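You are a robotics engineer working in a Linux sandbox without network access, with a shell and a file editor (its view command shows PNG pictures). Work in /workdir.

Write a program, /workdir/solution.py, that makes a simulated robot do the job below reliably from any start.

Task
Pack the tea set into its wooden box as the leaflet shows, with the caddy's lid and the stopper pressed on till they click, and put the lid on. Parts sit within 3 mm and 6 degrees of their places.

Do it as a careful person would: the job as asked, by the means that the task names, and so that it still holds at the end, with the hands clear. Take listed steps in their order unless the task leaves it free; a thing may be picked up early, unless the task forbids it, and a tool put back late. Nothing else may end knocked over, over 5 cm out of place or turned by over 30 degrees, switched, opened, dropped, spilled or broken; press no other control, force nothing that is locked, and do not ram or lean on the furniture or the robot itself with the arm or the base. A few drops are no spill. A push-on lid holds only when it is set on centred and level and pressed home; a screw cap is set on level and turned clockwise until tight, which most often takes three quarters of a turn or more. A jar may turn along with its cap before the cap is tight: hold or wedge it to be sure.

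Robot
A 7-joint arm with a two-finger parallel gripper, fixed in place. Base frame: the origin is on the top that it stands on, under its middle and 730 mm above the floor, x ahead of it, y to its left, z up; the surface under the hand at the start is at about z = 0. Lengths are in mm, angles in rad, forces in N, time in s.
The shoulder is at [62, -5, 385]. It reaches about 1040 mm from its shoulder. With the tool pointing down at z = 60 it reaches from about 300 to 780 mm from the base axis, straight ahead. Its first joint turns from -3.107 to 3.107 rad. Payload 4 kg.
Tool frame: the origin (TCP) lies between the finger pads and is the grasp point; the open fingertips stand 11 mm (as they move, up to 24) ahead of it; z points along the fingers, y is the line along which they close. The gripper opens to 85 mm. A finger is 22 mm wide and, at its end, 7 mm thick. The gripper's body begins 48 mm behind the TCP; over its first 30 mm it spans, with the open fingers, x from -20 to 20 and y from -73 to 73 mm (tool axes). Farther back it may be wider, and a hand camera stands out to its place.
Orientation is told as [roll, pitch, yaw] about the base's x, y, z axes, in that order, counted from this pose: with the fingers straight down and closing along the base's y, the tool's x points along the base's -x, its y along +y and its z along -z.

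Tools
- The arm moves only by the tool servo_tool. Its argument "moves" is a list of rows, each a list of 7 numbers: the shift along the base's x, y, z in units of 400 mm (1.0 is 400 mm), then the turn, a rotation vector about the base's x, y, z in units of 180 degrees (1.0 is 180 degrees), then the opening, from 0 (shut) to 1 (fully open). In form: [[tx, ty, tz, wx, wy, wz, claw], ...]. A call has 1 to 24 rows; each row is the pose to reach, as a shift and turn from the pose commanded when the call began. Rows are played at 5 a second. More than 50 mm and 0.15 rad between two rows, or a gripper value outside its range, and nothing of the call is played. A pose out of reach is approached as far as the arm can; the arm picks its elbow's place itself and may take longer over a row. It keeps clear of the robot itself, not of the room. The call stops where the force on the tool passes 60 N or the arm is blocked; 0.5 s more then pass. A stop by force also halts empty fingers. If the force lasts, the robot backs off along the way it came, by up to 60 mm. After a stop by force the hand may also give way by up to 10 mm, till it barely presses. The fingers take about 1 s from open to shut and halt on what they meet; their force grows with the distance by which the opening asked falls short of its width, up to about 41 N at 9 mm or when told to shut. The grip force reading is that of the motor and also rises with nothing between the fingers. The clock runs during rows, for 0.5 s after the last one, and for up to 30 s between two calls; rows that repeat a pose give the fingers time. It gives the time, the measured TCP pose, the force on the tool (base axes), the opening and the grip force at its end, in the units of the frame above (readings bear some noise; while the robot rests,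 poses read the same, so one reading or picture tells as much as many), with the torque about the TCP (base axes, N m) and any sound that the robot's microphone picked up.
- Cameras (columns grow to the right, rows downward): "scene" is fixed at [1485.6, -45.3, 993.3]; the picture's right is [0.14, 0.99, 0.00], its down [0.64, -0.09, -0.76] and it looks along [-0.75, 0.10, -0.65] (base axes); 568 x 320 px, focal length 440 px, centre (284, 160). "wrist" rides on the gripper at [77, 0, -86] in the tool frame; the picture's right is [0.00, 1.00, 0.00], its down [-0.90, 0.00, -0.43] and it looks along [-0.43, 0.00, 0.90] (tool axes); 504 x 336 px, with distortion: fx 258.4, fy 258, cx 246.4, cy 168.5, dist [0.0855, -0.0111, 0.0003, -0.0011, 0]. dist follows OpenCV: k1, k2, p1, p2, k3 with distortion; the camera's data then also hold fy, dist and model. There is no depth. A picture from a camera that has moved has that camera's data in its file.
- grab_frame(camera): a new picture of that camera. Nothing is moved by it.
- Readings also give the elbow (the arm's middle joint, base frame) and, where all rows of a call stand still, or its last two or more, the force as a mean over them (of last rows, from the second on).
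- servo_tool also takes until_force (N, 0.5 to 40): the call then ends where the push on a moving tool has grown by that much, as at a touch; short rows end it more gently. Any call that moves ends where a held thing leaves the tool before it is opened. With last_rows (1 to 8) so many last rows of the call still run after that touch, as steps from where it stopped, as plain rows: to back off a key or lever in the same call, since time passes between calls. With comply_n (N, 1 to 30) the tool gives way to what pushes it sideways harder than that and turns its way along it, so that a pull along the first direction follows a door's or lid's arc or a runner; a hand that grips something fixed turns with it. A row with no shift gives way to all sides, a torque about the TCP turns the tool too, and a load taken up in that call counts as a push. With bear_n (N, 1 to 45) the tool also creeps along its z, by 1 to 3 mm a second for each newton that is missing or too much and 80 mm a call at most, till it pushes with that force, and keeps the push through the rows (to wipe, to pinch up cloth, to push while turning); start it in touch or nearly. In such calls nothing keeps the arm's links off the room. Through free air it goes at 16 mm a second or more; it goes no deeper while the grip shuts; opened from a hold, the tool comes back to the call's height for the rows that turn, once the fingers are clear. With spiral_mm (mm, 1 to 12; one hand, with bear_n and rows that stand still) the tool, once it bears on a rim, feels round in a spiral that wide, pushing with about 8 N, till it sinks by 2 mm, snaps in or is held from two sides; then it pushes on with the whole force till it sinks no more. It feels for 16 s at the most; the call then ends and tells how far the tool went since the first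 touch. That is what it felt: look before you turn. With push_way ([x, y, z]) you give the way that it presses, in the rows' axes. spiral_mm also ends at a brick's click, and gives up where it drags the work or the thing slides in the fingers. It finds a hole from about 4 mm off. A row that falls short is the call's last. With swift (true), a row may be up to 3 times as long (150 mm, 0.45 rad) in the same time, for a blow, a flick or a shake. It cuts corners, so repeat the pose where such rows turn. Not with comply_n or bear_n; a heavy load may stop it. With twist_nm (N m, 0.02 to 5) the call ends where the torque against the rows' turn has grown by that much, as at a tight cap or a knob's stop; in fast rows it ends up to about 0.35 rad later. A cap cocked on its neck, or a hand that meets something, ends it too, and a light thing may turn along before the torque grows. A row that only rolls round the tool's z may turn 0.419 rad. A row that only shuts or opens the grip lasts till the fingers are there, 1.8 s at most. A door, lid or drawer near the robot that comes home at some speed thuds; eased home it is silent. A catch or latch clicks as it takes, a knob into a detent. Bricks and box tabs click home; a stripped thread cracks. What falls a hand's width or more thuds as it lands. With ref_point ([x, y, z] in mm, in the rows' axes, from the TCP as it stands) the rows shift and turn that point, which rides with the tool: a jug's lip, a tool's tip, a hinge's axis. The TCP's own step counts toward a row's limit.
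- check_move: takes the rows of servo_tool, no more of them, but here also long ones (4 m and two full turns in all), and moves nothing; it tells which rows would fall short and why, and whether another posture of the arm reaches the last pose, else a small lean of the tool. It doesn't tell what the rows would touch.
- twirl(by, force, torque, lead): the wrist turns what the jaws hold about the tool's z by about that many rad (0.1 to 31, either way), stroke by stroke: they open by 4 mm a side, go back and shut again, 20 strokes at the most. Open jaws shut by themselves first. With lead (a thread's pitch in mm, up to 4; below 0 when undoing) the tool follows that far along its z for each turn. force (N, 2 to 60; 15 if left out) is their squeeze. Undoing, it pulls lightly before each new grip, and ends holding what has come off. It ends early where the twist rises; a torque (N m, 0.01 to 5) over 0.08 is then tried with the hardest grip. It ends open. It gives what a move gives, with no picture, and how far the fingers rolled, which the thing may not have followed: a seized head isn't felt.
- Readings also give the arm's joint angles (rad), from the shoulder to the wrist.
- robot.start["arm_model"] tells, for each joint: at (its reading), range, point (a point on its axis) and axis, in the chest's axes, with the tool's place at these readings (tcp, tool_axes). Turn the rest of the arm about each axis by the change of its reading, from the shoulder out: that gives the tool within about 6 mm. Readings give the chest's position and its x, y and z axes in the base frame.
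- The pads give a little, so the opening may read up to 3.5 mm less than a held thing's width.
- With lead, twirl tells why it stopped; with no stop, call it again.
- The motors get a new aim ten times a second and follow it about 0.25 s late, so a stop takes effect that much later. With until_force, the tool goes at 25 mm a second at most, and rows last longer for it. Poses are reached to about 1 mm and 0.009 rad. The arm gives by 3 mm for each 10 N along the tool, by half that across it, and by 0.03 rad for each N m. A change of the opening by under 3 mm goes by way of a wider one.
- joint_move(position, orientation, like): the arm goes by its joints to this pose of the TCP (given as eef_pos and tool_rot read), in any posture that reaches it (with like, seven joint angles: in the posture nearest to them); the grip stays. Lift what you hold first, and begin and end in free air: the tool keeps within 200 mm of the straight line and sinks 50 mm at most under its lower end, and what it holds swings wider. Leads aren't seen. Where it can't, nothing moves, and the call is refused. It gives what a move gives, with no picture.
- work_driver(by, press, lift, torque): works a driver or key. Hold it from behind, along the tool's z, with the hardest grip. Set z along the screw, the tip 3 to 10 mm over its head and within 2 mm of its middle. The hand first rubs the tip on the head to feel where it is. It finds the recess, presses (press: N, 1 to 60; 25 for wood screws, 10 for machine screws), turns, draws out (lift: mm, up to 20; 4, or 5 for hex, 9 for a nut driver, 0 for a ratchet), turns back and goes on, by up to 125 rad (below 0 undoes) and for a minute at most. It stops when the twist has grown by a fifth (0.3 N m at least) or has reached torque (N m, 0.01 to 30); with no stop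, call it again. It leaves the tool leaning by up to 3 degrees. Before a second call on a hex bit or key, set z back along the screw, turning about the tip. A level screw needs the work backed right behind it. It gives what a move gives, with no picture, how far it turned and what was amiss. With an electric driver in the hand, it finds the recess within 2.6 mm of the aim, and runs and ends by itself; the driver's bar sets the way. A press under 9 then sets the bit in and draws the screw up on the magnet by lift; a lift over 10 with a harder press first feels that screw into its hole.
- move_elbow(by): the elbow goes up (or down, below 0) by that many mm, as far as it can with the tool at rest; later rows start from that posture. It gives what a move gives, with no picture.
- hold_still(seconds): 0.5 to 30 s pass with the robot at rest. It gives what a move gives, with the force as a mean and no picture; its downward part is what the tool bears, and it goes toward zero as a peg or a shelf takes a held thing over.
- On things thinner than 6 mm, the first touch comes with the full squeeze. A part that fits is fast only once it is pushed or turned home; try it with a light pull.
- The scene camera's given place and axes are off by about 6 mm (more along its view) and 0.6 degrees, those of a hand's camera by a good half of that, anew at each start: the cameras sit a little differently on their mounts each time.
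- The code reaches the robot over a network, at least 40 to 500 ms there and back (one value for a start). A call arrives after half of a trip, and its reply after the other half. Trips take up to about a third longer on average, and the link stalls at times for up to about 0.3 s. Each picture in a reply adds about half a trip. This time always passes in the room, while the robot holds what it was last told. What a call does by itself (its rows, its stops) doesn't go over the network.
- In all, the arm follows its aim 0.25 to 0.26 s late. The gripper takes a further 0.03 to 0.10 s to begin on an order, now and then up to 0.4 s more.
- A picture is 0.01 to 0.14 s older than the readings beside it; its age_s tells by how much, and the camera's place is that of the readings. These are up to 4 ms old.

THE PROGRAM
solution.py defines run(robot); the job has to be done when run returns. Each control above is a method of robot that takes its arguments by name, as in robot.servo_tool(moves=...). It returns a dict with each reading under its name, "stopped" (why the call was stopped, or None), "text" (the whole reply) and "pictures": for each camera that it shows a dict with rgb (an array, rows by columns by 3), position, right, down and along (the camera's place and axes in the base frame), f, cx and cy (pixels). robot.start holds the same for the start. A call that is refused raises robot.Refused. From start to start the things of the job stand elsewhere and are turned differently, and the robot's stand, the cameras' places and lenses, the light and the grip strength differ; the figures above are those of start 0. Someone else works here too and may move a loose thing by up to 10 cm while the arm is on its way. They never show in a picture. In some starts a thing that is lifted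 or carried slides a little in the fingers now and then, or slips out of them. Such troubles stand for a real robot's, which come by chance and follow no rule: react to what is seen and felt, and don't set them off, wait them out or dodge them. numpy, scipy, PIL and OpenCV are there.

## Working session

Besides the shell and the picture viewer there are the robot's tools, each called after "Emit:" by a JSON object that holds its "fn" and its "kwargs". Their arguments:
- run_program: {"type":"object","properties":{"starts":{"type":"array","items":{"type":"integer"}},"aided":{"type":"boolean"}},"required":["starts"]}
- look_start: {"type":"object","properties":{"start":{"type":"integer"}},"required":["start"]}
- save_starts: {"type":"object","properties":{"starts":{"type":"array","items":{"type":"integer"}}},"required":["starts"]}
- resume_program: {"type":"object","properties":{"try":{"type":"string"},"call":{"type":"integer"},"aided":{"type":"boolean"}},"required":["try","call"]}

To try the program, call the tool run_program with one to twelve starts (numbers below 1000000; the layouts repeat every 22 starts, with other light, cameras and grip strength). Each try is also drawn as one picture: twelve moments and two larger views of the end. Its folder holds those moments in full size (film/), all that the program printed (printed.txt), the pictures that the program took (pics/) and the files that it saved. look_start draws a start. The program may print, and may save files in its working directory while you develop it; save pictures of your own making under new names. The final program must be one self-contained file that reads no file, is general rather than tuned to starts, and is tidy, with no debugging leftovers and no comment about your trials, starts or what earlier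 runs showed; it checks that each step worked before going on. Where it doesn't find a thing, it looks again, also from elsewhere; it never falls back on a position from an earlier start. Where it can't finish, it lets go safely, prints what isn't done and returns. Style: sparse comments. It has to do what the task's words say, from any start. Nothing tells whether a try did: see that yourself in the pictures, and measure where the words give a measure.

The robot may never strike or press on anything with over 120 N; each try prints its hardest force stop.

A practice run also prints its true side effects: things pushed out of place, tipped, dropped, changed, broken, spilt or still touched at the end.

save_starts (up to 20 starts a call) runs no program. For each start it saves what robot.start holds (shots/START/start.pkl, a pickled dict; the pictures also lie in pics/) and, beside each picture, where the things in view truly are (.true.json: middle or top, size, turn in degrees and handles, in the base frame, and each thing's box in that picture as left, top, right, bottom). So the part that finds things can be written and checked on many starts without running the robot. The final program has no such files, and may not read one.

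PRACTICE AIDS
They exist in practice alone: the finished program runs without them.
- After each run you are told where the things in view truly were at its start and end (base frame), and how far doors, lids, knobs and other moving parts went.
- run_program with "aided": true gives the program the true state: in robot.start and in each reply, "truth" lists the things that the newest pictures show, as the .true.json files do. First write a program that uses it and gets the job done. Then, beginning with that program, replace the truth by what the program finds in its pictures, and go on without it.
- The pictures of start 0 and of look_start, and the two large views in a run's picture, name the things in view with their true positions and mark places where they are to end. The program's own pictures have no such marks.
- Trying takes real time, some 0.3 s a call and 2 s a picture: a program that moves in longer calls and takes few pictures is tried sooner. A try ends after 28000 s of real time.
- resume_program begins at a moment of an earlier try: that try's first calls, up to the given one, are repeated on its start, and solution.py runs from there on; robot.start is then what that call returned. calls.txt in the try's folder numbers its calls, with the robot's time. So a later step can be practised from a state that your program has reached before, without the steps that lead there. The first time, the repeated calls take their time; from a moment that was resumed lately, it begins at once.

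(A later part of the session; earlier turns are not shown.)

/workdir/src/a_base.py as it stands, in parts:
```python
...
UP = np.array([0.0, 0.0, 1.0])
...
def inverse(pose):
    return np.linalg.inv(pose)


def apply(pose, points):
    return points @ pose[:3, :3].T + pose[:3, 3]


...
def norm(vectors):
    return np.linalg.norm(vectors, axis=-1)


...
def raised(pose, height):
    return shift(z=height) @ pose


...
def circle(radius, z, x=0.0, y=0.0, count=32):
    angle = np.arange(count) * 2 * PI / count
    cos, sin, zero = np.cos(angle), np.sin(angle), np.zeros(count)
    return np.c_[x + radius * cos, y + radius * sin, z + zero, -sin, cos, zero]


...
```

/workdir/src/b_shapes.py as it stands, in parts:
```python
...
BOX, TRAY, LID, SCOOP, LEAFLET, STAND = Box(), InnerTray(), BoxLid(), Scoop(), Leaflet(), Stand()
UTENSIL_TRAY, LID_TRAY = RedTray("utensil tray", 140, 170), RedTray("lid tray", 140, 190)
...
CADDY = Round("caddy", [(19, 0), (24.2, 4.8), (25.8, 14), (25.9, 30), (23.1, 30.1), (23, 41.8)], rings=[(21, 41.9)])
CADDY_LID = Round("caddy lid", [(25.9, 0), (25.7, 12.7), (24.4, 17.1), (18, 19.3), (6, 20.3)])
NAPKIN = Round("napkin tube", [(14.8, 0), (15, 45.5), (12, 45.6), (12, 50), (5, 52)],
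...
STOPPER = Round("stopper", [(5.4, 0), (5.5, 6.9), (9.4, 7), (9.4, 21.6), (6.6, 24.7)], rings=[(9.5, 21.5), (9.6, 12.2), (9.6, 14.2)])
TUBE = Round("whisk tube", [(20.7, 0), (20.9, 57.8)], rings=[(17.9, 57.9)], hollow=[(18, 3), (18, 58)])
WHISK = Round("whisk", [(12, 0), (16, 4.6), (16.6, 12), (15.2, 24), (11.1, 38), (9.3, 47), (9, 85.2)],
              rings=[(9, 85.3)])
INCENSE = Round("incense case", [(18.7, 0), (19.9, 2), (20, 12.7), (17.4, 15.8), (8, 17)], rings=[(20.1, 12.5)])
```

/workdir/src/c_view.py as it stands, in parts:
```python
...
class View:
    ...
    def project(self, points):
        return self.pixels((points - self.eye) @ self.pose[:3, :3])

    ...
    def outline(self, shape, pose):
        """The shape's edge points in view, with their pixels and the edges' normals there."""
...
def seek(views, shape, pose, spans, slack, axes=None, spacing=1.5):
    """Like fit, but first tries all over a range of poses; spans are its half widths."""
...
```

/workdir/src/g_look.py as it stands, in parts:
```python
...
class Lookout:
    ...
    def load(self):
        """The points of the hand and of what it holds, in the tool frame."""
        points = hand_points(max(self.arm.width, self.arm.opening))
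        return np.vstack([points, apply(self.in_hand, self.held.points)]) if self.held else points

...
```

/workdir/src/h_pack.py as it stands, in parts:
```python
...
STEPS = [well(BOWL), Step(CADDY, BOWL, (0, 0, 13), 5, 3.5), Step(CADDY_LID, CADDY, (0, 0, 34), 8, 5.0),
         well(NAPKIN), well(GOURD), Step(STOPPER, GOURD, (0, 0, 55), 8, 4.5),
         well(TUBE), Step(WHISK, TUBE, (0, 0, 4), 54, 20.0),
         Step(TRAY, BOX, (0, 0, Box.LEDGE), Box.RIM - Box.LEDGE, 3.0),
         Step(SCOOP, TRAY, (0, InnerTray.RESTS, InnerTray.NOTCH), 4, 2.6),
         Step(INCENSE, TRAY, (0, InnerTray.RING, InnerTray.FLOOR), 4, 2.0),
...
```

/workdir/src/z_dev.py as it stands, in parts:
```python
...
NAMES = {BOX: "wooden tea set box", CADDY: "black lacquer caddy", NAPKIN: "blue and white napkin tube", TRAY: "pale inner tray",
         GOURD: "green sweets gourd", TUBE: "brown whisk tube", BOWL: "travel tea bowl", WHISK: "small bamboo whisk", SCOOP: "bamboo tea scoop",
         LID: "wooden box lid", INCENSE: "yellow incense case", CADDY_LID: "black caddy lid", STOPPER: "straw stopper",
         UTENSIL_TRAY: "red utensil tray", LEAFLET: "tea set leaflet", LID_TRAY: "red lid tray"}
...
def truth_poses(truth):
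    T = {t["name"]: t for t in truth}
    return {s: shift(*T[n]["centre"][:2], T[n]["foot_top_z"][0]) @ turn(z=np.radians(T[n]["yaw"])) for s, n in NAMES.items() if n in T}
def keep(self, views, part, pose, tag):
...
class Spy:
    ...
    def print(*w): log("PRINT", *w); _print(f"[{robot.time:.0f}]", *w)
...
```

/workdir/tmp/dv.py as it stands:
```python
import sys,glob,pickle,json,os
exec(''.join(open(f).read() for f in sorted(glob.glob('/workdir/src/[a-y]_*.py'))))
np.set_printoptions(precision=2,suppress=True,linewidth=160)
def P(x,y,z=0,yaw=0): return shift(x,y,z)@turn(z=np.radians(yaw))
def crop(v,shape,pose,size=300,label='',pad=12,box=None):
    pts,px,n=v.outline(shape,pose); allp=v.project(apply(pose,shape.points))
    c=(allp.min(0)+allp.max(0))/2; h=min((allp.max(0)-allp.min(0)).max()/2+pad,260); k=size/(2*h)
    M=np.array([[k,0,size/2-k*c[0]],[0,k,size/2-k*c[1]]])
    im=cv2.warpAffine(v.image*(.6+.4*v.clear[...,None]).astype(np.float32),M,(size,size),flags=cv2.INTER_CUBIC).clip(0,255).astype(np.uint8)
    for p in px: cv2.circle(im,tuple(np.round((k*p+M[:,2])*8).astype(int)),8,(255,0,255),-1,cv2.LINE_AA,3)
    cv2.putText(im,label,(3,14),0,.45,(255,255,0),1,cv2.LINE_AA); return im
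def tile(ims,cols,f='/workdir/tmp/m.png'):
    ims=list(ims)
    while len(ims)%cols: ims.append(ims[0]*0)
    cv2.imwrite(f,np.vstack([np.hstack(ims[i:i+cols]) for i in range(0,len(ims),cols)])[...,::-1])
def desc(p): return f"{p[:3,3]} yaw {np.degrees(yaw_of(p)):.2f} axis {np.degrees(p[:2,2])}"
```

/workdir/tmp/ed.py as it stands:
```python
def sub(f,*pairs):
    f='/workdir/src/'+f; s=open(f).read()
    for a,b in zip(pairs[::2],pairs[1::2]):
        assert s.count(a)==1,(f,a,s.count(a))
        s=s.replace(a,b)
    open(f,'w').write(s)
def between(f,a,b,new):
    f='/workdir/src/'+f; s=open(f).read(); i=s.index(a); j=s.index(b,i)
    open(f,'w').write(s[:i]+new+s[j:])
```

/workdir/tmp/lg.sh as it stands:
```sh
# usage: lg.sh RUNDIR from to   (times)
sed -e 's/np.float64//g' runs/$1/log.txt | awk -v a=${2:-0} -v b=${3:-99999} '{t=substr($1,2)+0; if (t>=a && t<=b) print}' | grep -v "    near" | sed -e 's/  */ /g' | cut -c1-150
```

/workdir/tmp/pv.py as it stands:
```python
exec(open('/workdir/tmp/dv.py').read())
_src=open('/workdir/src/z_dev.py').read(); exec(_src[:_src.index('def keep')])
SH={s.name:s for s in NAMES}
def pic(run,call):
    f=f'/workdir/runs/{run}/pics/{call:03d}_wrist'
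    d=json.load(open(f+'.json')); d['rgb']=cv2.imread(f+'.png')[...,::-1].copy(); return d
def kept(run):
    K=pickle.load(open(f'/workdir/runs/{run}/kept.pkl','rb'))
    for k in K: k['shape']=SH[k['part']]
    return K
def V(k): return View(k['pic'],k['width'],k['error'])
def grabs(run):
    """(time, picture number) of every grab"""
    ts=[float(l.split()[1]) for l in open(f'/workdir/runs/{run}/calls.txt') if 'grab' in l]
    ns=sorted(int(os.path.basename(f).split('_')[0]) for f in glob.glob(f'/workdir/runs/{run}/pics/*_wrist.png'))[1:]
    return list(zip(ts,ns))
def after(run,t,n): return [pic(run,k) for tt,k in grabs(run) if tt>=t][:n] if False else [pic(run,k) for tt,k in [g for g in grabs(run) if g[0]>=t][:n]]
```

View /workdir/tmp/m.png

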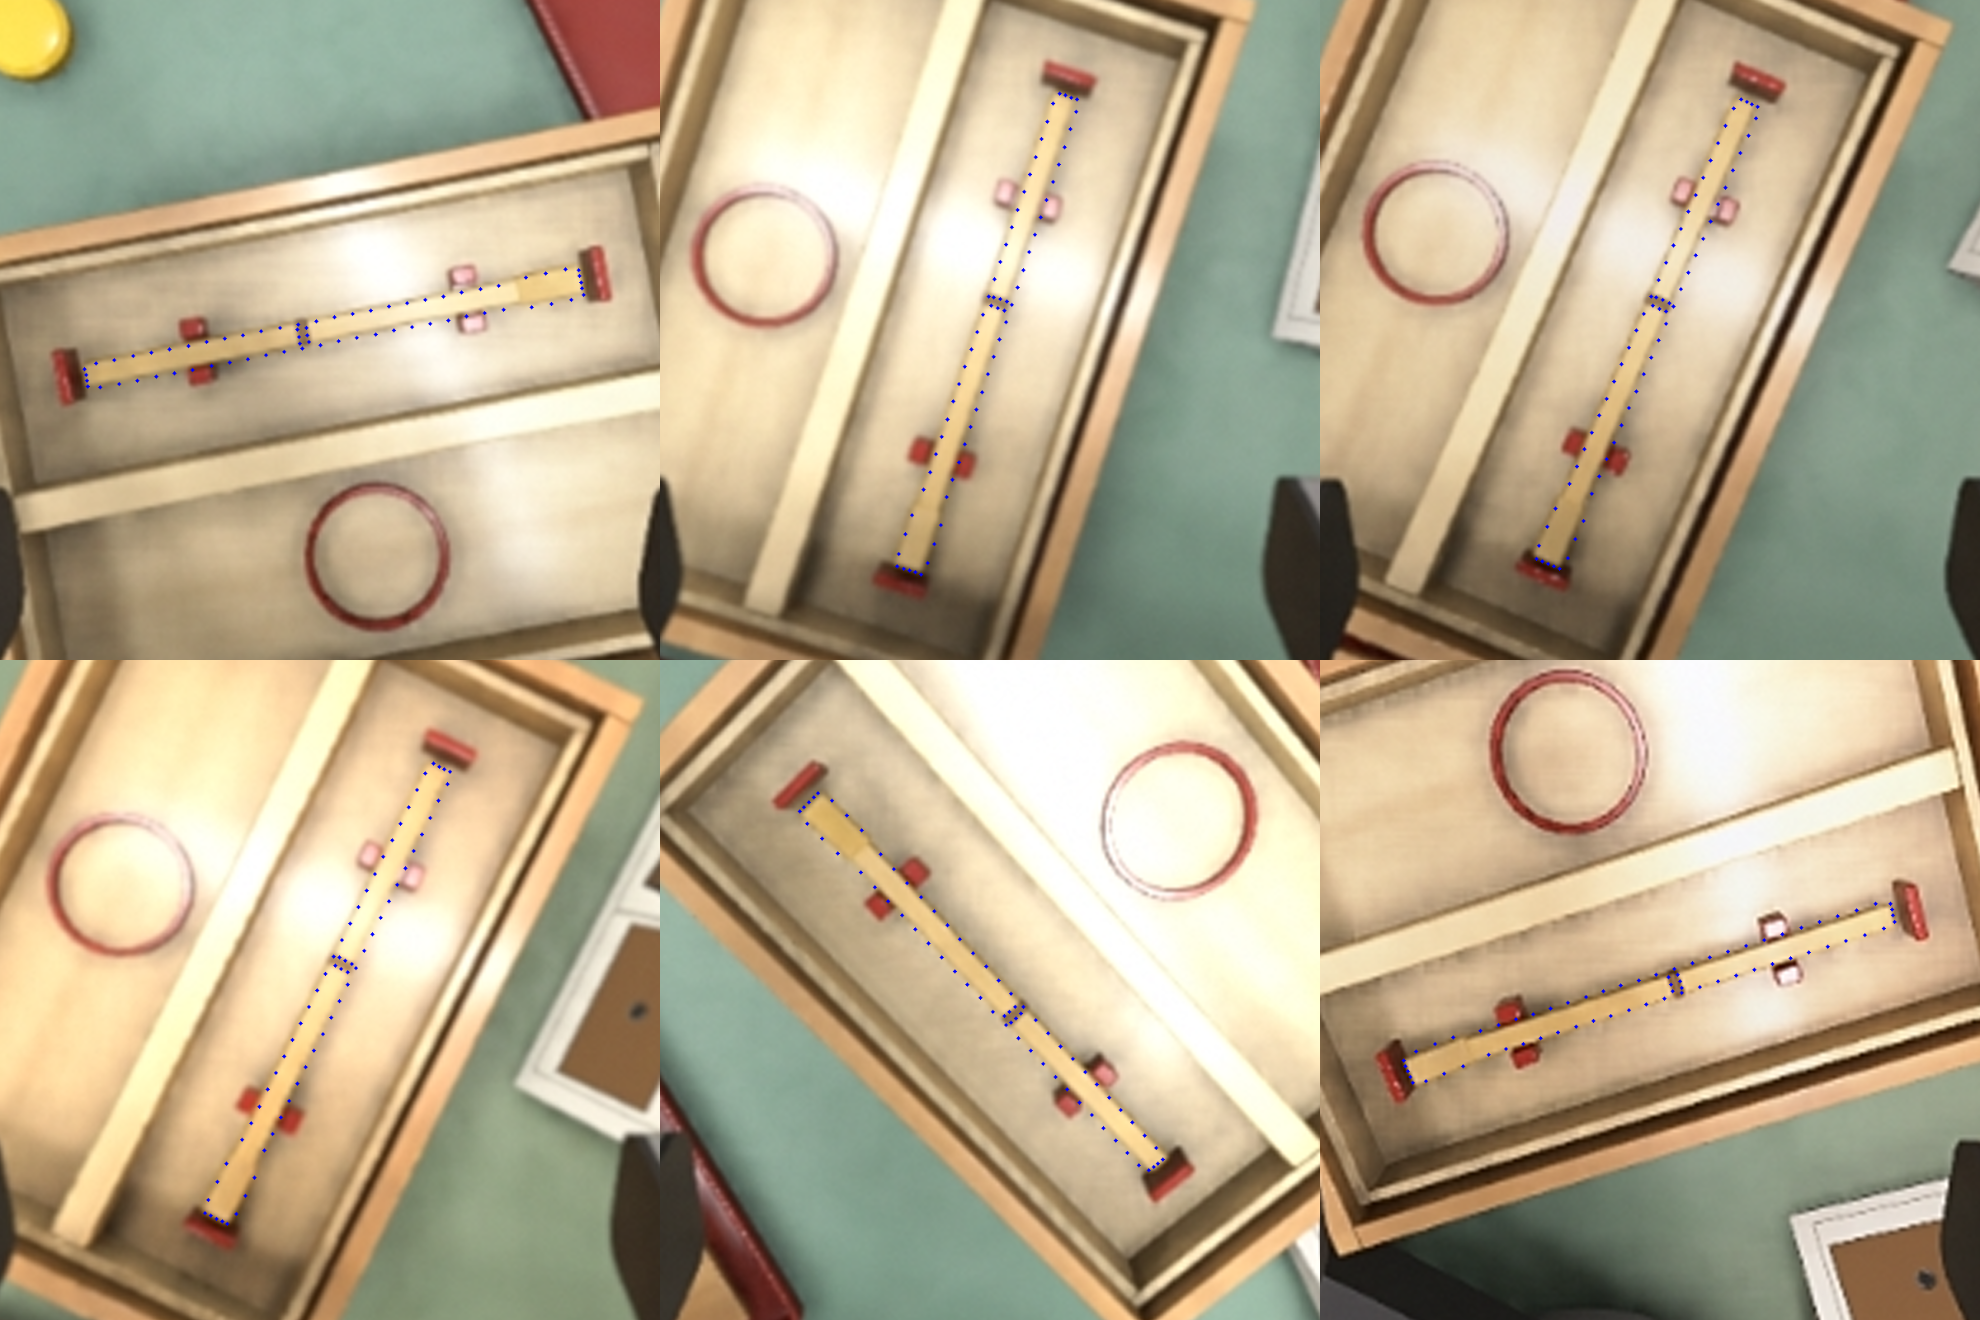

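```bash
cd /workdir && python3 - <<'EOF'
exec(open('/workdir/tmp/ed.py').read())
sub('b_shapes.py','[(25.9, 0), (25.7, 12.7), (24.4, 17.1), (18, 19.3), (6, 20.3)]','[(25.3, 0), (25.1, 12.7), (23.8, 17.1), (17.4, 19.3), (5.4, 20.3)]')
EOF
cat > tmp/cl5.py <<'EOF'
exec(open('/workdir/tmp/pv.py').read())
G=pickle.load(open('/workdir/tmp/tracks.pkl','rb'))
for step in STEPS:
    part=step.part
    L=[g for g in G if g['part']==part.name and g['true'][2,3]>(7.5 if part is not SCOOP else 50)]
    rows=[]
    for g in L:
        VV=[V(k) for k in g['views']]
        start=g['pose'].copy(); start[2,3]=g['true'][2,3]
        if norm((start-g['true'])[:2,3])>6: continue
        r=[]
        for dz in (0,-min(step.sinks,8)):
            p0=raised(start,dz)
            p,s=seek(VV,part,p0,(4,4,0,0,0,0),(3,3,0.01,1e-3,1e-3,0.05))
            q,b=seek(VV,part,p,(3,3,9,0,0,0),(3,3,3,1e-3,1e-3,0.05))
            r+=[s,b-s,q[2,3]-p0[2,3],norm((p-start)[:2,3])]
        rows.append(r)
    rows=np.array(rows)
    print(part.name,len(rows))
    for i,n in enumerate(('sup','gain','dz','lat')):
        print('   ',n,'seated',np.sort(rows[:,i])[[0,len(rows)//2,-1]].round(2),'perched',np.sort(rows[:,4+i])[[0,len(rows)//2,-1]].round(2))
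EOF
python3 tmp/cl5.py
```

```text
bowl 12
    sup seated [0.89 0.95 0.98] perched [0.52 0.59 0.62]
    gain seated [-0.01  0.    0.04] perched [0.33 0.38 0.42]
    dz seated [-0.95  0.26  0.84] perched [6.91 8.08 8.69]
    lat seated [0.01 0.07 0.2 ] perched [0.98 2.21 2.6 ]
caddy 14
    sup seated [0.71 0.77 0.86] perched [0.55 0.62 0.75]
    gain seated [-0.16 -0.    0.01] perched [-0.    0.15  0.19]
    dz seated [-2.18 -0.64  0.43] perched [2.85 4.06 5.18]
    lat seated [0.01 0.04 0.36] perched [0.23 1.19 2.38]
caddy lid 17
    sup seated [0.77 0.85 0.95] perched [0.42 0.6  0.75]
    gain seated [-0.02  0.    0.05] perched [0.01 0.23 0.52]
    dz seated [-1.31 -0.16  0.83] perched [5.68 7.46 8.55]
    lat seated [0.39 0.72 1.27] perched [0.46 1.12 4.32]
napkin tube 11
    sup seated [0.51 0.62 0.88] perched [0.35 0.47 0.69]
    gain seated [-0.08  0.01  0.05] perched [0.05 0.15 0.24]
    dz seated [-0.09  1.14  4.44] perched [3.83 8.47 9.68]
    lat seated [0.01 0.14 0.43] perched [0.26 2.74 3.86]
gourd 11
    sup seated [0.83 0.85 0.92] perched [0.49 0.56 0.69]
    gain seated [-0.01  0.01  0.03] perched [0.17 0.27 0.38]
    dz seated [-0.14  0.63  1.35] perched [7.51 8.12 9.17]
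    lat seated [0.01 0.03 0.2 ] perched [0.29 0.7  3.75]
stopper 16
    sup seated [0.73 0.85 0.93] perched [0.49 0.61 0.77]
    gain seated [-0.02  0.    0.12] perched [0.13 0.19 0.29]
    dz seated [-1.67 -0.02  1.6 ] perched [5.73 7.08 8.47]
    lat seated [0.02 0.1  0.94] perched [0.03 1.28 3.72]
whisk tube 11
    sup seated [0.72 0.83 0.97] perched [0.46 0.52 0.62]
    gain seated [-0.02  0.    0.05] perched [0.2  0.28 0.39]
    dz seated [-1.79 -0.67 -0.02] perched [5.6  7.31 8.04]
    lat seated [0.01 0.05 0.17] perched [0.77 1.62 3.36]
whisk 11
    sup seated [0.75 0.78 0.88] perched [0.46 0.52 0.59]
    gain seated [-0.02 -0.    0.  ] perched [0.13 0.27 0.39]
    dz seated [-0.21  0.62  0.91] perched [7.08 7.93 8.8 ]
    lat seated [0.02 0.05 0.3 ] perched [0.44 2.73 4.6 ]
inner tray 9
    sup seated [0.93 0.95 0.99] perched [0.57 0.64 0.71]
    gain seated [-0.01 -0.    0.01] perched [0.22 0.32 0.39]
    dz seated [-1.09  0.    0.82] perched [6.71 7.84 8.69]
    lat seated [0.01 0.03 0.13] perched [1.87 2.73 3.56]
scoop 9
    sup seated [0.72 0.81 0.84] perched [0.52 0.57 0.83]
    gain seated [-0.04 -0.    0.12] perched [-0.05  0.16  0.33]
    dz seated [1.02 2.55 3.6 ] perched [4.26 5.48 7.32]
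    lat seated [0.01 0.12 0.34] perched [0.7  1.15 2.82]
incense case 9
    sup seated [0.84 0.93 0.97] perched [0.63 0.74 0.85]
    gain seated [-0.04  0.01  0.14] perched [0.08 0.18 0.29]
    dz seated [-1.18 -0.09  1.86] perched [2.55 3.64 6.11]
    lat seated [0.   0.09 0.27] perched [0.7  1.49 1.77]
box lid 8
    sup seated [0.93 0.94 0.95] perched [0.43 0.47 0.51]
    gain seated [-0.    0.01  0.02] perched [0.44 0.48 0.53]
    dz seated [-0.93 -0.17  0.96] perched [4.8  5.63 6.78]
    lat seated [0.01 0.06 0.2 ] perched [0.17 2.52 3.17]
```

```bash
cd /workdir && ls runs/019_start10 | head; head -c 1200 runs/019_start10/calls.txt; echo; grep -h "STOP" runs/019_start10/log.txt runs/018_start2/log.txt | cut -c1-400; grep -h "cpu" runs/019*/log.txt;  grep -c "by joints" runs/019*/log.txt; grep -n "PRINT\|grip \|STOP\|by joints" runs/019_start10/log.txt | sed -e 's/np.float64//g' | cut -c1-140
```

```text
calls.txt
film
film.png
kept.pkl
log.txt
pics
printed.txt
solution.py
1 2.4 s servo_tool
2 9.4 s joint_move
3 9.9 s check_move
4 13.5 s servo_tool
5 14.1 s grab_frame
6 14.8 s check_move
7 17.4 s servo_tool
8 17.9 s grab_frame
9 18.6 s check_move
10 21.5 s servo_tool
11 22.0 s grab_frame
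12 22.7 s check_move
13 25.3 s servo_tool
14 25.8 s grab_frame
15 26.6 s check_move
16 29.1 s servo_tool
17 29.6 s grab_frame
18 30.4 s check_move
19 33.0 s servo_tool
20 33.5 s grab_frame
21 34.3 s check_move
22 36.9 s servo_tool
23 37.4 s grab_frame
24 38.1 s check_move
25 40.9 s servo_tool
26 41.4 s grab_frame
27 42.2 s check_move
28 44.7 s servo_tool
29 45.2 s grab_frame
30 46.0 s check_move
31 48.5 s servo_tool
32 49.1 s grab_frame
33 49.8 s check_move
34 52.7 s servo_tool
35 53.2 s grab_frame
36 53.9 s check_move
37 56.4 s servo_tool
38 57.0 s grab_frame
39 57.7 s check_move
40 60.3 s servo_tool
41 60.8 s grab_frame
42 61.6 s check_move
43 64.2 s servo_tool
44 64.7 s grab_frame
45 65.4 s check_move
46 68.0 s servo_tool
47 68.5 s grab_frame
48 69.2 s check_move
49 71.8 s servo_tool
50 72.3 s grab_frame
51 73.1 s check_move
52 75.7 s servo_tool
53 76.2 s grab_frame
54 107.0 s check_move
55 111.4 s servo_tool
56 111.9 s grab_frame
57 112.8 s check_move
58 117.3 s 
[829 #418]       STOP stopped in row 11: the arm was blocked (upper arm on something outside); the commanded pos [-0.9, 0.5, -0.6] [209.0, -237.1, 277.5] [-2.152, 1.836, -2.525, 2.335, -2.039, -1.74, 3.07] [-178.0, -332.9, 281.7]
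[776 #515]       STOP stopped in row 3: the held thing left the tool; the commanded pose is now the measured one [0.7, 1.3, 2.5]
[1043 #728]       STOP stopped in row 13: the arm was blocked; the commanded pose is now the measured one [-1.0, 0.0, 0.1]
[857 #599] cpu 117.55 q3 2.21
[1100 #550] cpu 114.92 q3 2.52
[1151 #704] cpu 131.8 q3 2.28
[898 #665] cpu 116.24 q3 1.59
[1088 #684] cpu 114.98 q3 1.46
[1167 #830] cpu 144.83 q3 3.04
[2001 #1332] cpu 266.21 q3 2.35
[863 #581] cpu 104.41 q3 1.52
[2002 #1817] cpu 184.12 q3 1.55
[931 #608] cpu 112.58 q3 1.52
[2000 #1282] cpu 155.56 q3 1.53
[797 #600] cpu 103.35 q3 1.76
runs/019_start0/log.txt:1
runs/019_start10/log.txt:0
runs/019_start13/log.txt:1
runs/019_start15/log.txt:0
runs/019_start17/log.txt:0
runs/019_start19/log.txt:1
runs/019_start3/log.txt:0
runs/019_start4/log.txt:0
runs/019_start5/log.txt:12
runs/019_start6/log.txt:0
runs/019_start7/log.txt:3
runs/019_start9/log.txt:0
29:[145 #73] grip bowl 8.78 7 [-69.99 173.92  10.  ]
56:[232 #116] grip caddy 4.83 7 [ -60.   -146.05   14.99]
81:[313 #156] grip caddy lid 6.35 7 [ -70.   -146.04   10.  ]
107:[397 #201] grip napkin tube 2.7 7 [ -30.   -146.06   30.  ]
128:[469 #241] grip gourd 7.24 7 [-60.   123.92  30.01]
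154:[563 #291] grip stopper 0.67 7 [-120.    124.     25.01]
179:[661 #336] grip whisk tube 0.68 7 [-50.    53.93  45.  ]
201:[743 #376] grip whisk 6.69 7 [50.   53.94 40.01]
220:[829 #418]       STOP stopped in row 11: the arm was blocked (upper arm on something outside); the commanded pos [-0.9, 0.5, -0.6] [209.
228:[838 #424] grip inner tray 7.76 7 [89.96 83.95  5.  ]
232:[862 #435] PRINT Trying again: the hand touched something beside the inner tray.
240:[891 #449] grip inner tray 2.56 7 [89.93 85.31  4.99]
244:[916 #460] PRINT Trying again: the hand touched something beside the inner tray.
252:[944 #474] grip inner tray -6.24 7 [89.95 85.33  4.99]
256:[970 #485] PRINT Trying again: the hand touched something beside the inner tray.
264:[999 #499] PRINT Trying again: the hand has no room to take the inner tray.
272:[1021 #511] PRINT Trying again: the hand has no room to take the inner tray.
280:[1044 #523] PRINT Trying again: the hand has no room to take the inner tray.
288:[1069 #536] PRINT Trying again: the hand has no room to take the inner tray.
296:[1096 #549] PRINT Trying again: the hand has no room to take the inner tray.
297:[1100 #550] PRINT Not done: inner tray, scoop, incense case, box lid.
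```

```bash
cd /workdir && grep -h "sharpen inner\|sharpen box lid" runs/019_start{0,3,6,7,9,10,13}/log.txt | sed -e 's/np.float64//g; s/  */ /g' | cut -c1-140 | head -50; grep -h "find lid tray\|find utensil" runs/019_start*/log.txt | sed -e 's/np.float64//g; s/  */ /g' | cut -c1-140 | head -30
```

```text
[620 #426] sharpen inner tray [274.05 420.19 1.97] 0.75 [274.38 420.13 4.61] 0.55 0.96
[811 #561] sharpen box lid [130.52 299.13 4.55] 0.82 [130.57 298.99 5.82] 0.36 0.92
[1485 #934] sharpen inner tray [186.9 515.02 2.36] 0.89 [187.12 514.7 3.91] 0.44 0.98
[1520 #958] sharpen inner tray [187.25 515.04 3.02] 0.97 [187.36 514.88 4.03] 0.43 0.99
[1554 #981] sharpen inner tray [187.38 515.17 3.44] 0.98 [187.44 515.13 3.91] 0.42 1.0
[1602 #1017] sharpen inner tray [190.22 517.73 4.01] 0.97 [190.21 517.74 4.01] 0.07 0.97
[1788 #1169] sharpen inner tray [190.52 518.82 4.17] 0.99 [190.56 518.89 4.12] 0.42 1.0
[1967 #1306] sharpen box lid [ 45.58 390.63 0.52] 0.79 [ 45.84 390.37 3.05] 0.32 0.94
[668 #421] sharpen inner tray [238.11 515.31 2.78] 0.92 [238.23 515.14 4.05] 0.62 0.99
[707 #446] sharpen inner tray [238.2 515.2 3.33] 0.96 [238.28 515.17 4.02] 0.65 0.99
[886 #574] sharpen box lid [104.34 383.18 0.7 ] 0.79 [104.86 382.58 4.32] 0.09 0.91
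[1002 #606] sharpen inner tray [296.91 463.34 2.38] 0.86 [296.97 463.47 3.9 ] 0.39 0.96
[1038 #627] sharpen inner tray [296.92 463.5 2.83] 0.9 [296.92 463.6 3.98] 0.38 0.96
[1076 #650] sharpen inner tray [297.2 463.6 3.19] 0.91 [297.16 463.69 4.21] 0.44 0.97
[1112 #672] sharpen inner tray [297.21 463.96 3.52] 0.92 [297.22 464.06 4.33] 0.3 0.97
[1180 #714] sharpen inner tray [296.99 464.7 3.81] 0.96 [296.92 464.67 3.98] 0.39 0.96
[581 #415] sharpen inner tray [310.95 455.57 2.19] 0.88 [310.95 455.77 3.7 ] 0.43 0.98
[610 #436] sharpen inner tray [311.18 455.79 2.62] 0.87 [311.2 455.95 3.79] 0.36 0.96
[754 #562] sharpen box lid [170.78 330.2 4.21] 0.91 [170.84 330.19 4.73] 0.43 0.94
[838 #424] sharpen inner tray [432.92 144.84 2.26] 0.87 [433.18 144.93 3.79] 0.21 0.96
[891 #449] sharpen inner tray [432.85 145.07 2.63] 0.95 [432.93 145.07 3.36] 0.07 0.97
[944 #474] sharpen inner tray [432.98 145.02 2.85] 0.97 [433. 145.04 3.24] 0.12 0.96
[999 #499] sharpen inner tray [432.95 145.16 2.98] 0.96 [432.95 145.16 3.27] 0.13 0.97
[1021 #511] sharpen inner tray [433.33 145.25 3.15] 0.97 [433.38 145.24 3.46] 0.07 0.97
[1044 #523] sharpen inner tray [433.1 145.52 3.28] 0.97 [433.12 145.52 3.54] 0.02 0.97
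[1069 #536] sharpen inner tray [433.19 145.29 3.34] 0.97 [433.19 145.28 3.45] 0.04 0.97
[1096 #549] sharpen inner tray [433.14 145.26 3.41] 0.97 [433.13 145.26 3.56] 0.07 0.97
[774 #467] sharpen inner tray [333.66 432.91 1.83] 0.87 [333.88 433.11 3.7 ] 0.11 0.99
[811 #491] sharpen inner tray [333.52 433.24 2.39] 0.91 [333.62 433.39 3.64] 0.19 0.99
[1035 #632] sharpen box lid [193.81 306.44 0.76] 0.73 [194.12 305.96 4.62] 0.32 0.83
[1089 #664] sharpen box lid [219.17 347.02 3.81] 0.82 [218.89 347.28 4.13] 0.5 0.87
[58 #54] find utensil tray [((1.16), 629.0, -69.0), ((0.88), 209.0, 365.0), ((0.59), 539.0, -161.0)]
[58 #54] find lid tray [((0.92), 199.0, 357.0), ((0.88), 645.0, -54.0), ((0.66), 547.0, -153.0)]
[76 #53] find utensil tray [((1.15), 349.0, -446.0), ((0.83), 316.0, 147.0), ((0.5), 487.0, -446.0)]
[76 #53] find lid tray [((0.83), 328.0, -446.0), ((0.74), 335.0, 142.0), ((0.51), 468.0, -443.0)]
[68 #53] find utensil tray [((1.11), 701.0, -71.0), ((0.77), 270.0, 379.0), ((0.54), 798.0, 29.0)]
[68 #53] find lid tray [((0.85), 717.0, -54.0), ((0.77), 261.0, 368.0), ((0.54), 623.0, -152.0)]
[53 #54] find utensil tray [((1.16), 701.0, -69.0), ((0.83), 278.0, 361.0), ((0.6), 603.0, -168.0)]
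[53 #54] find lid tray [((0.93), 717.0, -52.0), ((0.87), 271.0, 345.0), ((0.61), 617.0, -156.0)]
[68 #53] find utensil tray [((1.1), 702.0, -68.0), ((0.76), 246.0, 364.0), ((0.58), 802.0, 29.0)]
[68 #53] find lid tray [((0.86), 718.0, -52.0), ((0.77), 258.0, 379.0), ((0.55), 622.0, -148.0)]
[59 #54] find utensil tray [((1.17), 630.0, -69.0), ((0.86), 205.0, 361.0), ((0.66), 533.0, -168.0)]
[59 #54] find lid tray [((0.99), 194.0, 351.0), ((0.85), 646.0, -53.0), ((0.65), 547.0, -154.0)]
[56 #54] find utensil tray [((1.24), 568.0, -14.0), ((0.95), 126.0, 463.0), ((0.58), 465.0, -119.0)]
[56 #54] find lid tray [((1.01), 113.0, 448.0), ((0.7), 610.0, 30.0), ((0.7), 516.0, -67.0)]
[65 #54] find utensil tray [((1.19), 701.0, -69.0), ((0.82), 294.0, 365.0), ((0.62), 607.0, -162.0)]
[65 #54] find lid tray [((0.97), 716.0, -53.0), ((0.9), 280.0, 352.0), ((0.58), 619.0, -153.0)]
[60 #54] find utensil tray [((1.29), 702.0, -71.0), ((0.98), 253.0, 350.0), ((0.56), 792.0, 20.0)]
[60 #54] find lid tray [((0.98), 266.0, 365.0), ((0.9), 719.0, -54.0), ((0.57), 618.0, -158.0)]
[64 #54] find utensil tray [((1.24), 594.0, 38.0), ((0.92), 181.0, 455.0), ((0.62), 496.0, -63.0)]
[64 #54] find lid tray [((1.03), 170.0, 444.0), ((0.91), 615.0, 58.0), ((0.66), 512.0, -47.0)]
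[77 #54] find utensil tray [((1.19), 665.0, -32.0), ((0.75), 233.0, 410.0), ((0.55), 762.0, 64.0)]
[77 #54] find lid tray [((0.88), 682.0, -16.0), ((0.88), 222.0, 401.0), ((0.58), 581.0, -119.0)]
[56 #54] find utensil tray [((1.15), 664.0, -35.0), ((0.78), 223.0, 377.0), ((0.61), 566.0, -136.0)]
[56 #54] find lid tray [((0.83), 684.0, -15.0), ((0.72), 240.0, 388.0), ((0.61), 585.0, -115.0)]
```

```bash
cd /workdir && sh tmp/lg.sh 019_start3 560 1270 | grep -v "truth-est\|watch" | head -90;  grep -h "touch \[0. 0.\]" runs/019_start*/log.txt | wc -l
```

```text
[574 #385] stances [0.4, 0.62, 0.42]
[574 #385] grip stopper -3.35 3 [-48.21 60. 35.05]
[605 #390] seen [ 0.47 0.43 -0.02] 0.74
[609 #393] seen [-0.18 0.98 -0.02] 0.77
[615 #397] PRINT Trying again: the hand touched something beside the stopper.
[639 #407] track box [-0.04 -0.42 -0. -0.04] 1.0
[639 #407] track box [ 0. -0. -0. 0.] 1.0
[658 #415] track stopper [ 0.11 0.12 -0.02 -0. ] 0.8
[658 #415] sharpen stopper [374.51 -34.91 13.38] 0.81 [374.23 -34.46 12.61] 92.59 0.85
[677 #426] stances [0.41, 0.78, 0.39]
[677 #426] grip stopper -3.84 3 [-49.49 20. 16.04]
[703 #431] seen [ 0.17 -0.51 -0.01] 0.78
[706 #434] seen [-0.28 0.46 -0.02] 0.75
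[710 #437] gripped 18.8 26.9 [0.17 0.14 0. ] 0
[732 #454] track stopper [-2.36 0.77 -0. 0.03] 0.43
[732 #454] find stopper [((1.09), 629.0, 144.0), ((0.68), 489.0, 8.0), ((0.48), 710.0, 160.0)]
[744 #463] track stopper [ 0.03 0.03 -0.03 0. ] 0.56
[744 #463] find stopper [((1.11), 623.0, 135.0), ((0.65), 500.0, 24.0), ((0.41), 764.0, 105.0)]
[744 #463] sharpen stopper [622.55 135.2 3.98] 0.56 [624.06 136.53 -2.51] 7.19 0.73
[763 #474] stances [0.39, 0.7, 0.41]
[763 #474] grip stopper 6.82 7 [ 40.78 -140. 24.95]
[780 #479] seen [-0.02 0.01 -0.02] 0.78
[783 #482] seen [-0.31 -0.16 -0.02] 0.73
[788 #486] gripped 18.7 26.7 [-0.17 0.19 0. ] 0
[818 #504] track stopper [ 5.44 0.19 -0. -1.13] 0.48
[818 #504] find stopper [((1.22), 599.0, 134.0), ((0.78), 490.0, 8.0), ((0.45), 707.0, 162.0)]
[818 #504] sharpen stopper [599.11 133.61 3.91] 0.78 [598.33 134.36 3.26] 4.22 0.76
[837 #515] stances [0.42, 0.55, 0.42]
[837 #515] grip stopper 9.16 7 [ 24.52 100. 29.95]
[854 #521] seen [-0.55 -0.46 0. ] 0.68
[858 #524] seen [-1.62 -0.62 0. ] 0.61
[865 #530] gripped 19.0 27.4 [ 0.27 -0.59 0. ] 0
[903 #551] track stopper [-7.99 -1.67 -0. 0. ] 0.54
[903 #551] find stopper [((1.06), 586.0, 102.0), ((0.54), 720.0, 155.0), ((0.39), 602.0, 272.0)]
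[913 #560] track stopper [ 0.52 -1.57 -0.01 -0. ] 0.6
[913 #560] find stopper [((1.2), 587.0, 101.0), ((0.53), 729.0, 139.0), ((0.46), 630.0, 239.0)]
[913 #560] sharpen stopper [586.54 100.56 3.95] 0.61 [585.25 99.63 -4.01] 3.61 0.72
[932 #571] stances [0.44, 0.75, 0.4]
[932 #571] grip stopper 7.6 7 [-94.58 100. 30.07]
[947 #576] seen [ 0.08 0.99 -0.02] 0.88
[952 #581] seen [ 0.25 1.51 -0.02] 0.8
[957 #585] gripped 18.9 26.4 [-0.87 0.07 0. ] 0
[990 #604] track stopper [0.09 0.64 0.01 0. ] 0.77
[990 #604] sharpen stopper [587.14 135.28 3.85] 0.76 [587.15 135.53 13.54] 1.56 0.9
[1006 #615] stances [0.42, 0.39, 0.35]
[1028 #626] track stopper [-0.62 0.28 0.02 0. ] 0.6
[1028 #626] find stopper [((1.15), 586.0, 136.0), ((0.47), 718.0, 152.0), ((0.42), 598.0, 271.0)]
[1028 #626] sharpen stopper [586.5 135.57 4.27] 0.63 [586.69 135.94 13.14] 2.66 0.89
[1048 #637] stances [0.42, 0.39, 0.4]
[1066 #645] track stopper [ 0.42 -0.5 0.02 -0. ] 0.74
[1066 #645] sharpen stopper [586.93 135.06 4.31] 0.74 [587.19 135. 12.53] 0.56 0.9
[1083 #656] stances [0.44, 0.4, 0.35]
[1161 #732] find stopper [((0.87), 584.0, 135.0), ((0.65), 819.0, -385.0), ((0.6), -55.0, 799.0)]
[1173 #738] track stopper [ 3.17 -0.34 0.02 -0. ] 0.75
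[1173 #738] sharpen stopper [587. 135.11 4.09] 0.76 [586.96 135.59 13.15] 2.1 0.9
[1189 #749] stances [0.46, 0.42, 0.39]
[1189 #749] grip stopper 1.0 7 [ 10.01 179.58 24.95]
[1210 #755] seen [ 3.31 1.41 -0. ] 0.42
[1210 #755] PRINT Trying again: the stopper is no longer where it was.
[1233 #765] track box [-0.03 0.21 -0.12 0.01] 1.0
[1233 #765] track box [ 0. 0. -0.07 0. ] 1.0
[1248 #773] track stopper [ 7.99 1.73 0.01 -0. ] 0.68
[1248 #773] sharpen stopper [587.29 135.09 4.08] 0.75 [587.63 134.99 12.9 ] 1.82 0.93
[1264 #784] stances [0.46, 0.41, 0.39]
[1264 #784] grip stopper 1.0 7 [ 10. 179.6 25. ]
135
```

```bash
cd /workdir && cat > tmp/st.py <<'EOF'
exec(open('/workdir/tmp/pv.py').read())
import sys,itertools
run=sys.argv[1]; name=sys.argv[2]
K=kept(run); ims=[]
for key,g in itertools.groupby(K,lambda k:(k['part'],k['tag'],k['time'])):
    g=list(g); k=g[0]
    if key[0]==name and key[1] in('stance','gripped','hand'):
        t=k['truth'][NAMES[k['shape']]]
        print(round(key[2]),key[1],'true',t['centre'],t['yaw'],t['tilt'],t['foot_top_z'],'est',apply(k['pose'],k['shape'].height/2*UP).round(1),k['pose'][:3,2].round(2))
        if key[1]=='stance':
            for k in g:
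                v=V(k); c=v.project(np.array(t['centre']))
                im=cv2.resize(k['pic']['rgb'],None,fx=3,fy=3,interpolation=cv2.INTER_CUBIC)
                pts,pix,n=v.outline(k['shape'],k['pose'])
                for q in pix: cv2.circle(im,tuple(((q+.5)*3).astype(int).tolist()),1,(0,0,255),-1)
                c=((c+.5)*3).astype(int); im=np.pad(im,((110,110),(110,110),(0,0)))[c[1]:c[1]+220,c[0]:c[0]+220].copy()
                cv2.putText(im,str(round(key[2])),(5,15),0,0.5,(255,255,0),1); ims.append(im)
while len(ims)%9: ims.append(ims[0]*0)
cv2.imwrite('/workdir/tmp/m.png',np.vstack([np.hstack(ims[i:i+9]) for i in range(0,len(ims),9)])[...,::-1])
EOF
python3 tmp/st.py 019_start3 stopper
```

```text
574 stance true [383.0, -43.0, 13.0] 41.0 90 [2.0, 25.0] est [382.6 -44.2  13.4] [ 0.67 -0.75 -0.  ]
677 stance true [383.0, -43.0, 14.0] 41.0 90 [2.0, 25.0] est [382.6 -43.9  13.5] [ 0.65 -0.76 -0.  ]
710 gripped true [383.0, -43.0, 13.0] 41.0 90 [2.0, 25.0] est [382.8 -43.7  13.5] [ 0.65 -0.76 -0.  ]
712 hand true [382.0, -44.0, 29.0] 41.0 90 [18.0, 41.0] est [381.8 -44.6  29.5] [ 0.65 -0.76 -0.  ]
763 stance true [626.0, 137.0, 14.0] 129.0 90 [3.0, 25.0] est [624.6 136.4  13.5] [-0.76 -0.65 -0.  ]
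788 gripped true [625.0, 138.0, 13.0] 132.0 90 [2.0, 25.0] est [624.4 136.6  13.5] [-0.76 -0.65 -0.  ]
789 hand true [626.0, 138.0, 30.0] 132.0 90 [19.0, 41.0] est [624.9 136.8  29.9] [-0.76 -0.65 -0.  ]
837 stance true [601.0, 136.0, 17.0] -115.0 131 [0.0, 33.0] est [597.8 135.1  13.5] [0.91 0.42 0.  ]
865 gripped true [599.0, 135.0, 17.0] -112.0 132 [-1.0, 35.0] est [598.  134.5  13.5] [0.91 0.42 0.  ]
866 hand true [600.0, 135.0, 32.0] -112.0 132 [14.0, 50.0] est [599.4 133.9  28.4] [0.91 0.42 0.  ]
932 stance true [587.0, 105.0, 14.0] 174.0 90 [3.0, 24.0] est [586.4 103.8  13.4] [-0.08 -1.   -0.  ]
957 gripped true [586.0, 105.0, 13.0] 177.0 90 [2.0, 25.0] est [585.5 103.9  13.4] [-0.08 -1.   -0.  ]
958 hand true [586.0, 106.0, 29.0] 177.0 90 [18.0, 40.0] est [585.5 104.2  29.3] [-0.08 -1.   -0.  ]
1006 stance true [588.0, 135.0, 27.0] -69.0 0 [14.0, 39.0] est [586.5 136.8  16.4] [-0. -0.  1.]
1048 stance true [588.0, 135.0, 27.0] -69.0 0 [14.0, 39.0] est [579.1 133.5  16.4] [ 0. -0.  1.]
1083 stance true [588.0, 135.0, 27.0] -69.0 0 [14.0, 39.0] est [579.8 133.3  16.5] [-0.  0.  1.]
1189 stance true [588.0, 135.0, 27.0] -69.0 0 [14.0, 39.0] est [579.3 133.4  16.4] [ 0. -0.  1.]
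1264 stance true [588.0, 135.0, 27.0] -69.0 0 [14.0, 39.0] est [586.7 136.5  16.4] [-0.  0.  1.]
1292 gripped true [588.0, 136.0, 27.0] -69.0 0 [14.0, 40.0] est [586.8 136.3  16.4] [-0.  0.  1.]
1294 hand true [588.0, 138.0, 43.0] -69.0 0 [30.0, 55.0] est [586.6 137.5  32.5] [-0.  0.  1.]
1304 hand true [214.0, 179.0, 180.0] 101.0 1 [168.0, 193.0] est [214.4 178.3 170.2] [-0.01  0.    1.  ]
1309 hand true [216.0, 179.0, 101.0] 101.0 1 [88.0, 113.0] est [215.8 178.2  90.5] [-0.01  0.    1.  ]
```

View /workdir/tmp/m.png

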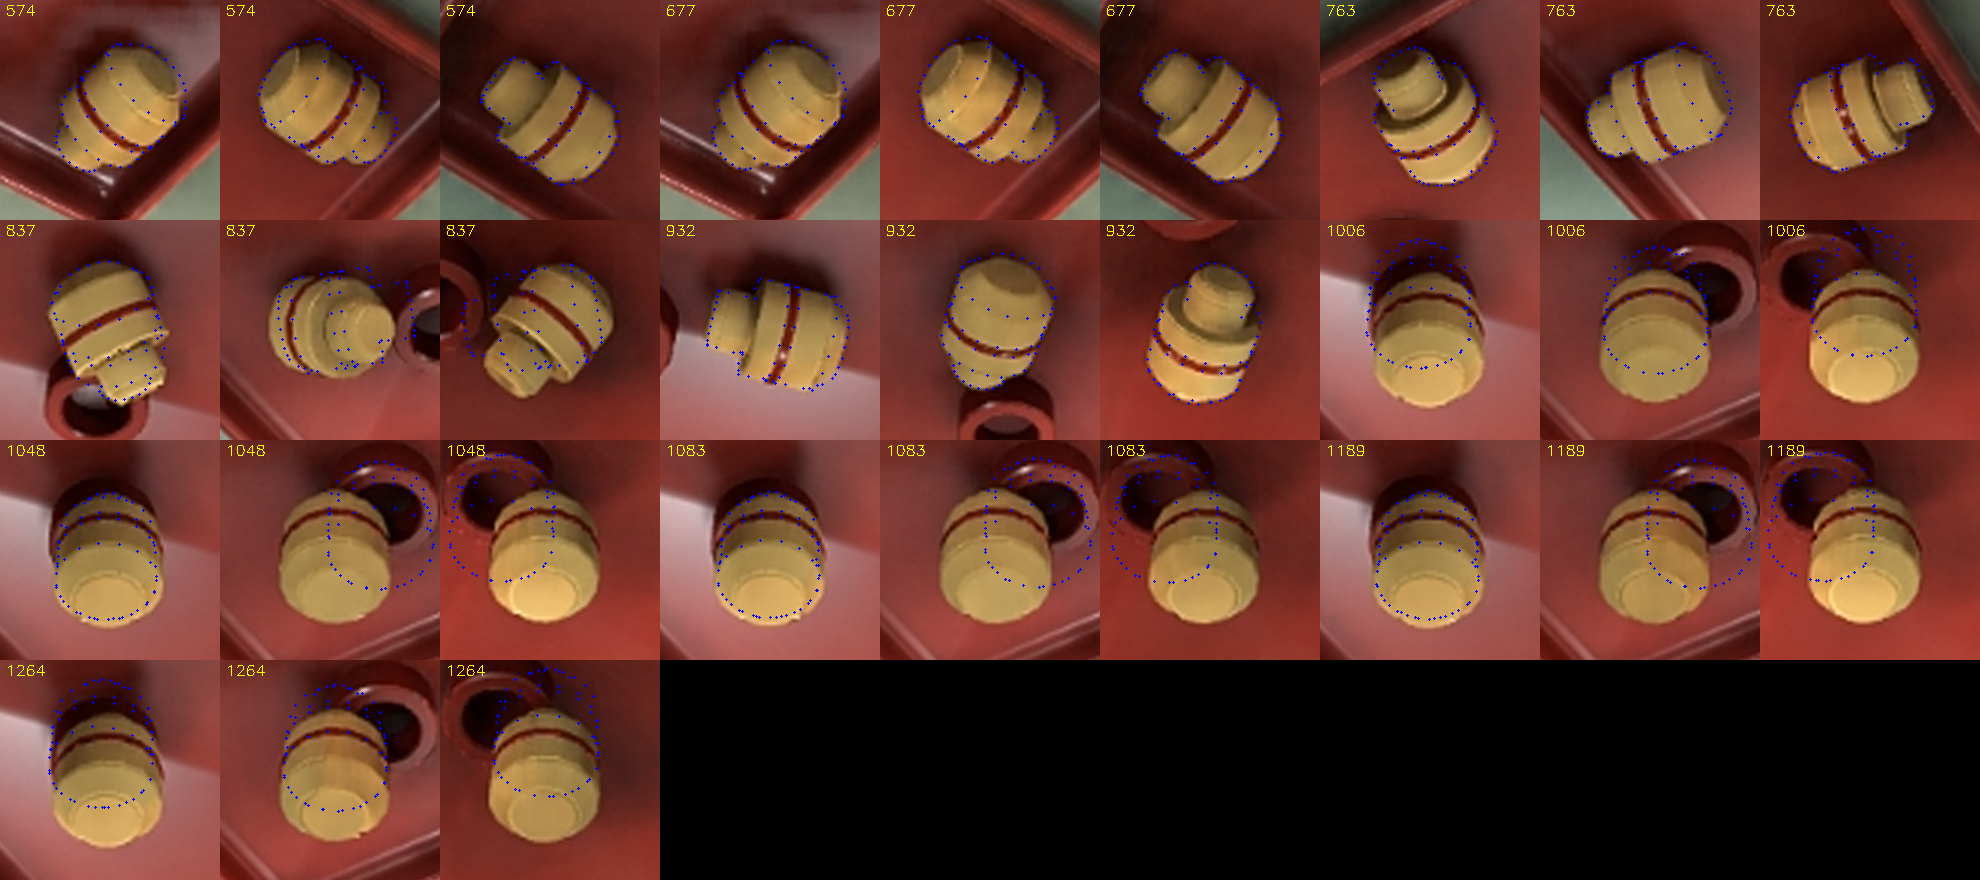

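```bash
cd /workdir
cat tmp/sv.py; ls shots | head -30; python3 - <<'EOF'
exec(open('/workdir/tmp/pv.py').read())
for d in sorted(glob.glob('/workdir/runs/01[67]_start*')):
    K=pickle.load(open(d+'/kept.pkl','rb'))
    tr=K[0]['truth']
    T={}
    for k in K:
        tr=k['truth']; T.update(tr if isinstance(tr,dict) else {t['name']:t for t in tr})
    P=truth_poses(list(T.values()))
    U=inverse(P[UTENSIL_TRAY])
    print(d[-8:],' '.join(f"{s.name[:6]}{(U@P[s])[:3,3].round().astype(int).tolist()}" for s in (SCOOP,STOPPER,WHISK,TUBE,INCENSE) if s in P))
EOF
```

```text
exec(open('/workdir/tmp/dv.py').read())
_src=open('/workdir/src/z_dev.py').read()
exec(_src[:_src.index('def keep')])
def load(d):
    K=pickle.load(open(f'/workdir/runs/{d}/kept.pkl','rb'))
    for k in K: k['view']=View(k['pic'],k['width'])
    return K
def dirs(pat='016'): return sorted([os.path.basename(os.path.dirname(f)) for f in glob.glob(f'/workdir/runs/{pat}_*/kept.pkl')],key=lambda d:int(d.split('start')[1]))
0
1
10
11
12
13
14
15
16
17
18
19
2
20
21
22
23
24
25
3
4
44
45
5
6
7
8
9
6_start0 scoop[0, 130, 12] stoppe[3, -202, 0] whisk[-54, -139, 4] whisk [-192, 47, 0] incens[346, -163, 0]
6_start1 scoop[0, 130, 12] stoppe[93, -142, 0] whisk[-42, 5, 4] whisk [110, -60, 4] incens[218, -88, 0]
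_start10 scoop[-1, 130, 12] stoppe[408, -35, 0] whisk[121, 192, 0] whisk [-103, -109, 4] incens[261, -105, 0]
_start13 scoop[-1, 129, 12] stoppe[-214, -18, 0] whisk[-116, 136, 4] whisk [-111, -193, 0] incens[422, -59, 0]
_start14 scoop[0, 130, 12] stoppe[183, -159, 0] whisk[-57, -60, 4] whisk [23, -144, 4] incens[54, -25, 4]
_start15 scoop[-1, 130, 12] stoppe[178, -103, 0] whisk[22, 84, 4] whisk [-103, -144, 4] incens[314, -72, 0]
_start17 scoop[-1, 129, 12] stoppe[12, -12, 4] whisk[245, -88, 0] whisk [-214, 62, 0] incens[-1, -95, 4]
6_start3 scoop[0, 129, 12] stoppe[112, 147, 2] whisk[63, -2, 4] whisk [-103, -123, 4] incens[287, -133, 0]
6_start4 scoop[-1, 130, 12] stoppe[-109, -188, 0] whisk[107, -86, 4] whisk [215, -167, 0] incens[83, -27, 4]
6_start6 scoop[-1, 129, 12] stoppe[65, 54, 4] whisk[-25, -60, 4] whisk [-207, 66, 0] incens[-30, -127, 4]
6_start9 scoop[-1, 129, 12] stoppe[375, -167, 0] whisk[193, -165, 0] whisk [-216, 35, 0] incens[75, -35, 4]
_start11 scoop[-1, 131, 12] stoppe[404, -97, 0] whisk[296, -161, 0] whisk [-110, -112, 4] incens[231, -174, 0]
_start12 scoop[-1, 129, 12] stoppe[15, 90, 4] whisk[160, 68, 0] whisk [-31, -140, 4] incens[47, -44, 4]
_start16 scoop[-1, 129, 12] stoppe[240, -109, 0] whisk[196, -62, 0] whisk [-170, -37, 0] incens[334, -154, 0]
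_start18 scoop[-1, 129, 12] stoppe[21, -188, 0] whisk[277, -124, 0] whisk [-204, 17, 0] incens[183, -117, 0]
_start19 scoop[0, 130, 12] stoppe[107, 117, 4] whisk[-119, -130, 4] whisk [-217, -66, 0] incens[48, -65, 4]
7_start2 scoop[-1, 131, 12] stoppe[112, 144, 4] whisk[25, -63, 4] whisk [6, -123, 4] incens[27, 11, 4]
_start20 scoop[-2, 129, 12] stoppe[180, -176, 0] whisk[-88, -114, 4] whisk [7, -193, 0] incens[202, -49, 0]
_start21 scoop[-1, 129, 12] stoppe[-103, -127, 4] whisk[232, -137, 0] whisk [-165, -43, 0] incens[268, -70, 0]
7_start5 scoop[-1, 130, 12] stoppe[-40, -201, 0] whisk[-173, -15, 0] whisk [183, -168, 0] incens[74, -35, 4]
7_start7 scoop[-1, 129, 12] stoppe[327, -107, 0] whisk[415, -161, 0] whisk [103, -75, 4] incens[226, -52, 0]
7_start8 scoop[-1, 129, 12] stoppe[368, -177, 0] whisk[253, -160, 0] whisk [-70, 18, 4] incens[57, -39, 4]
```

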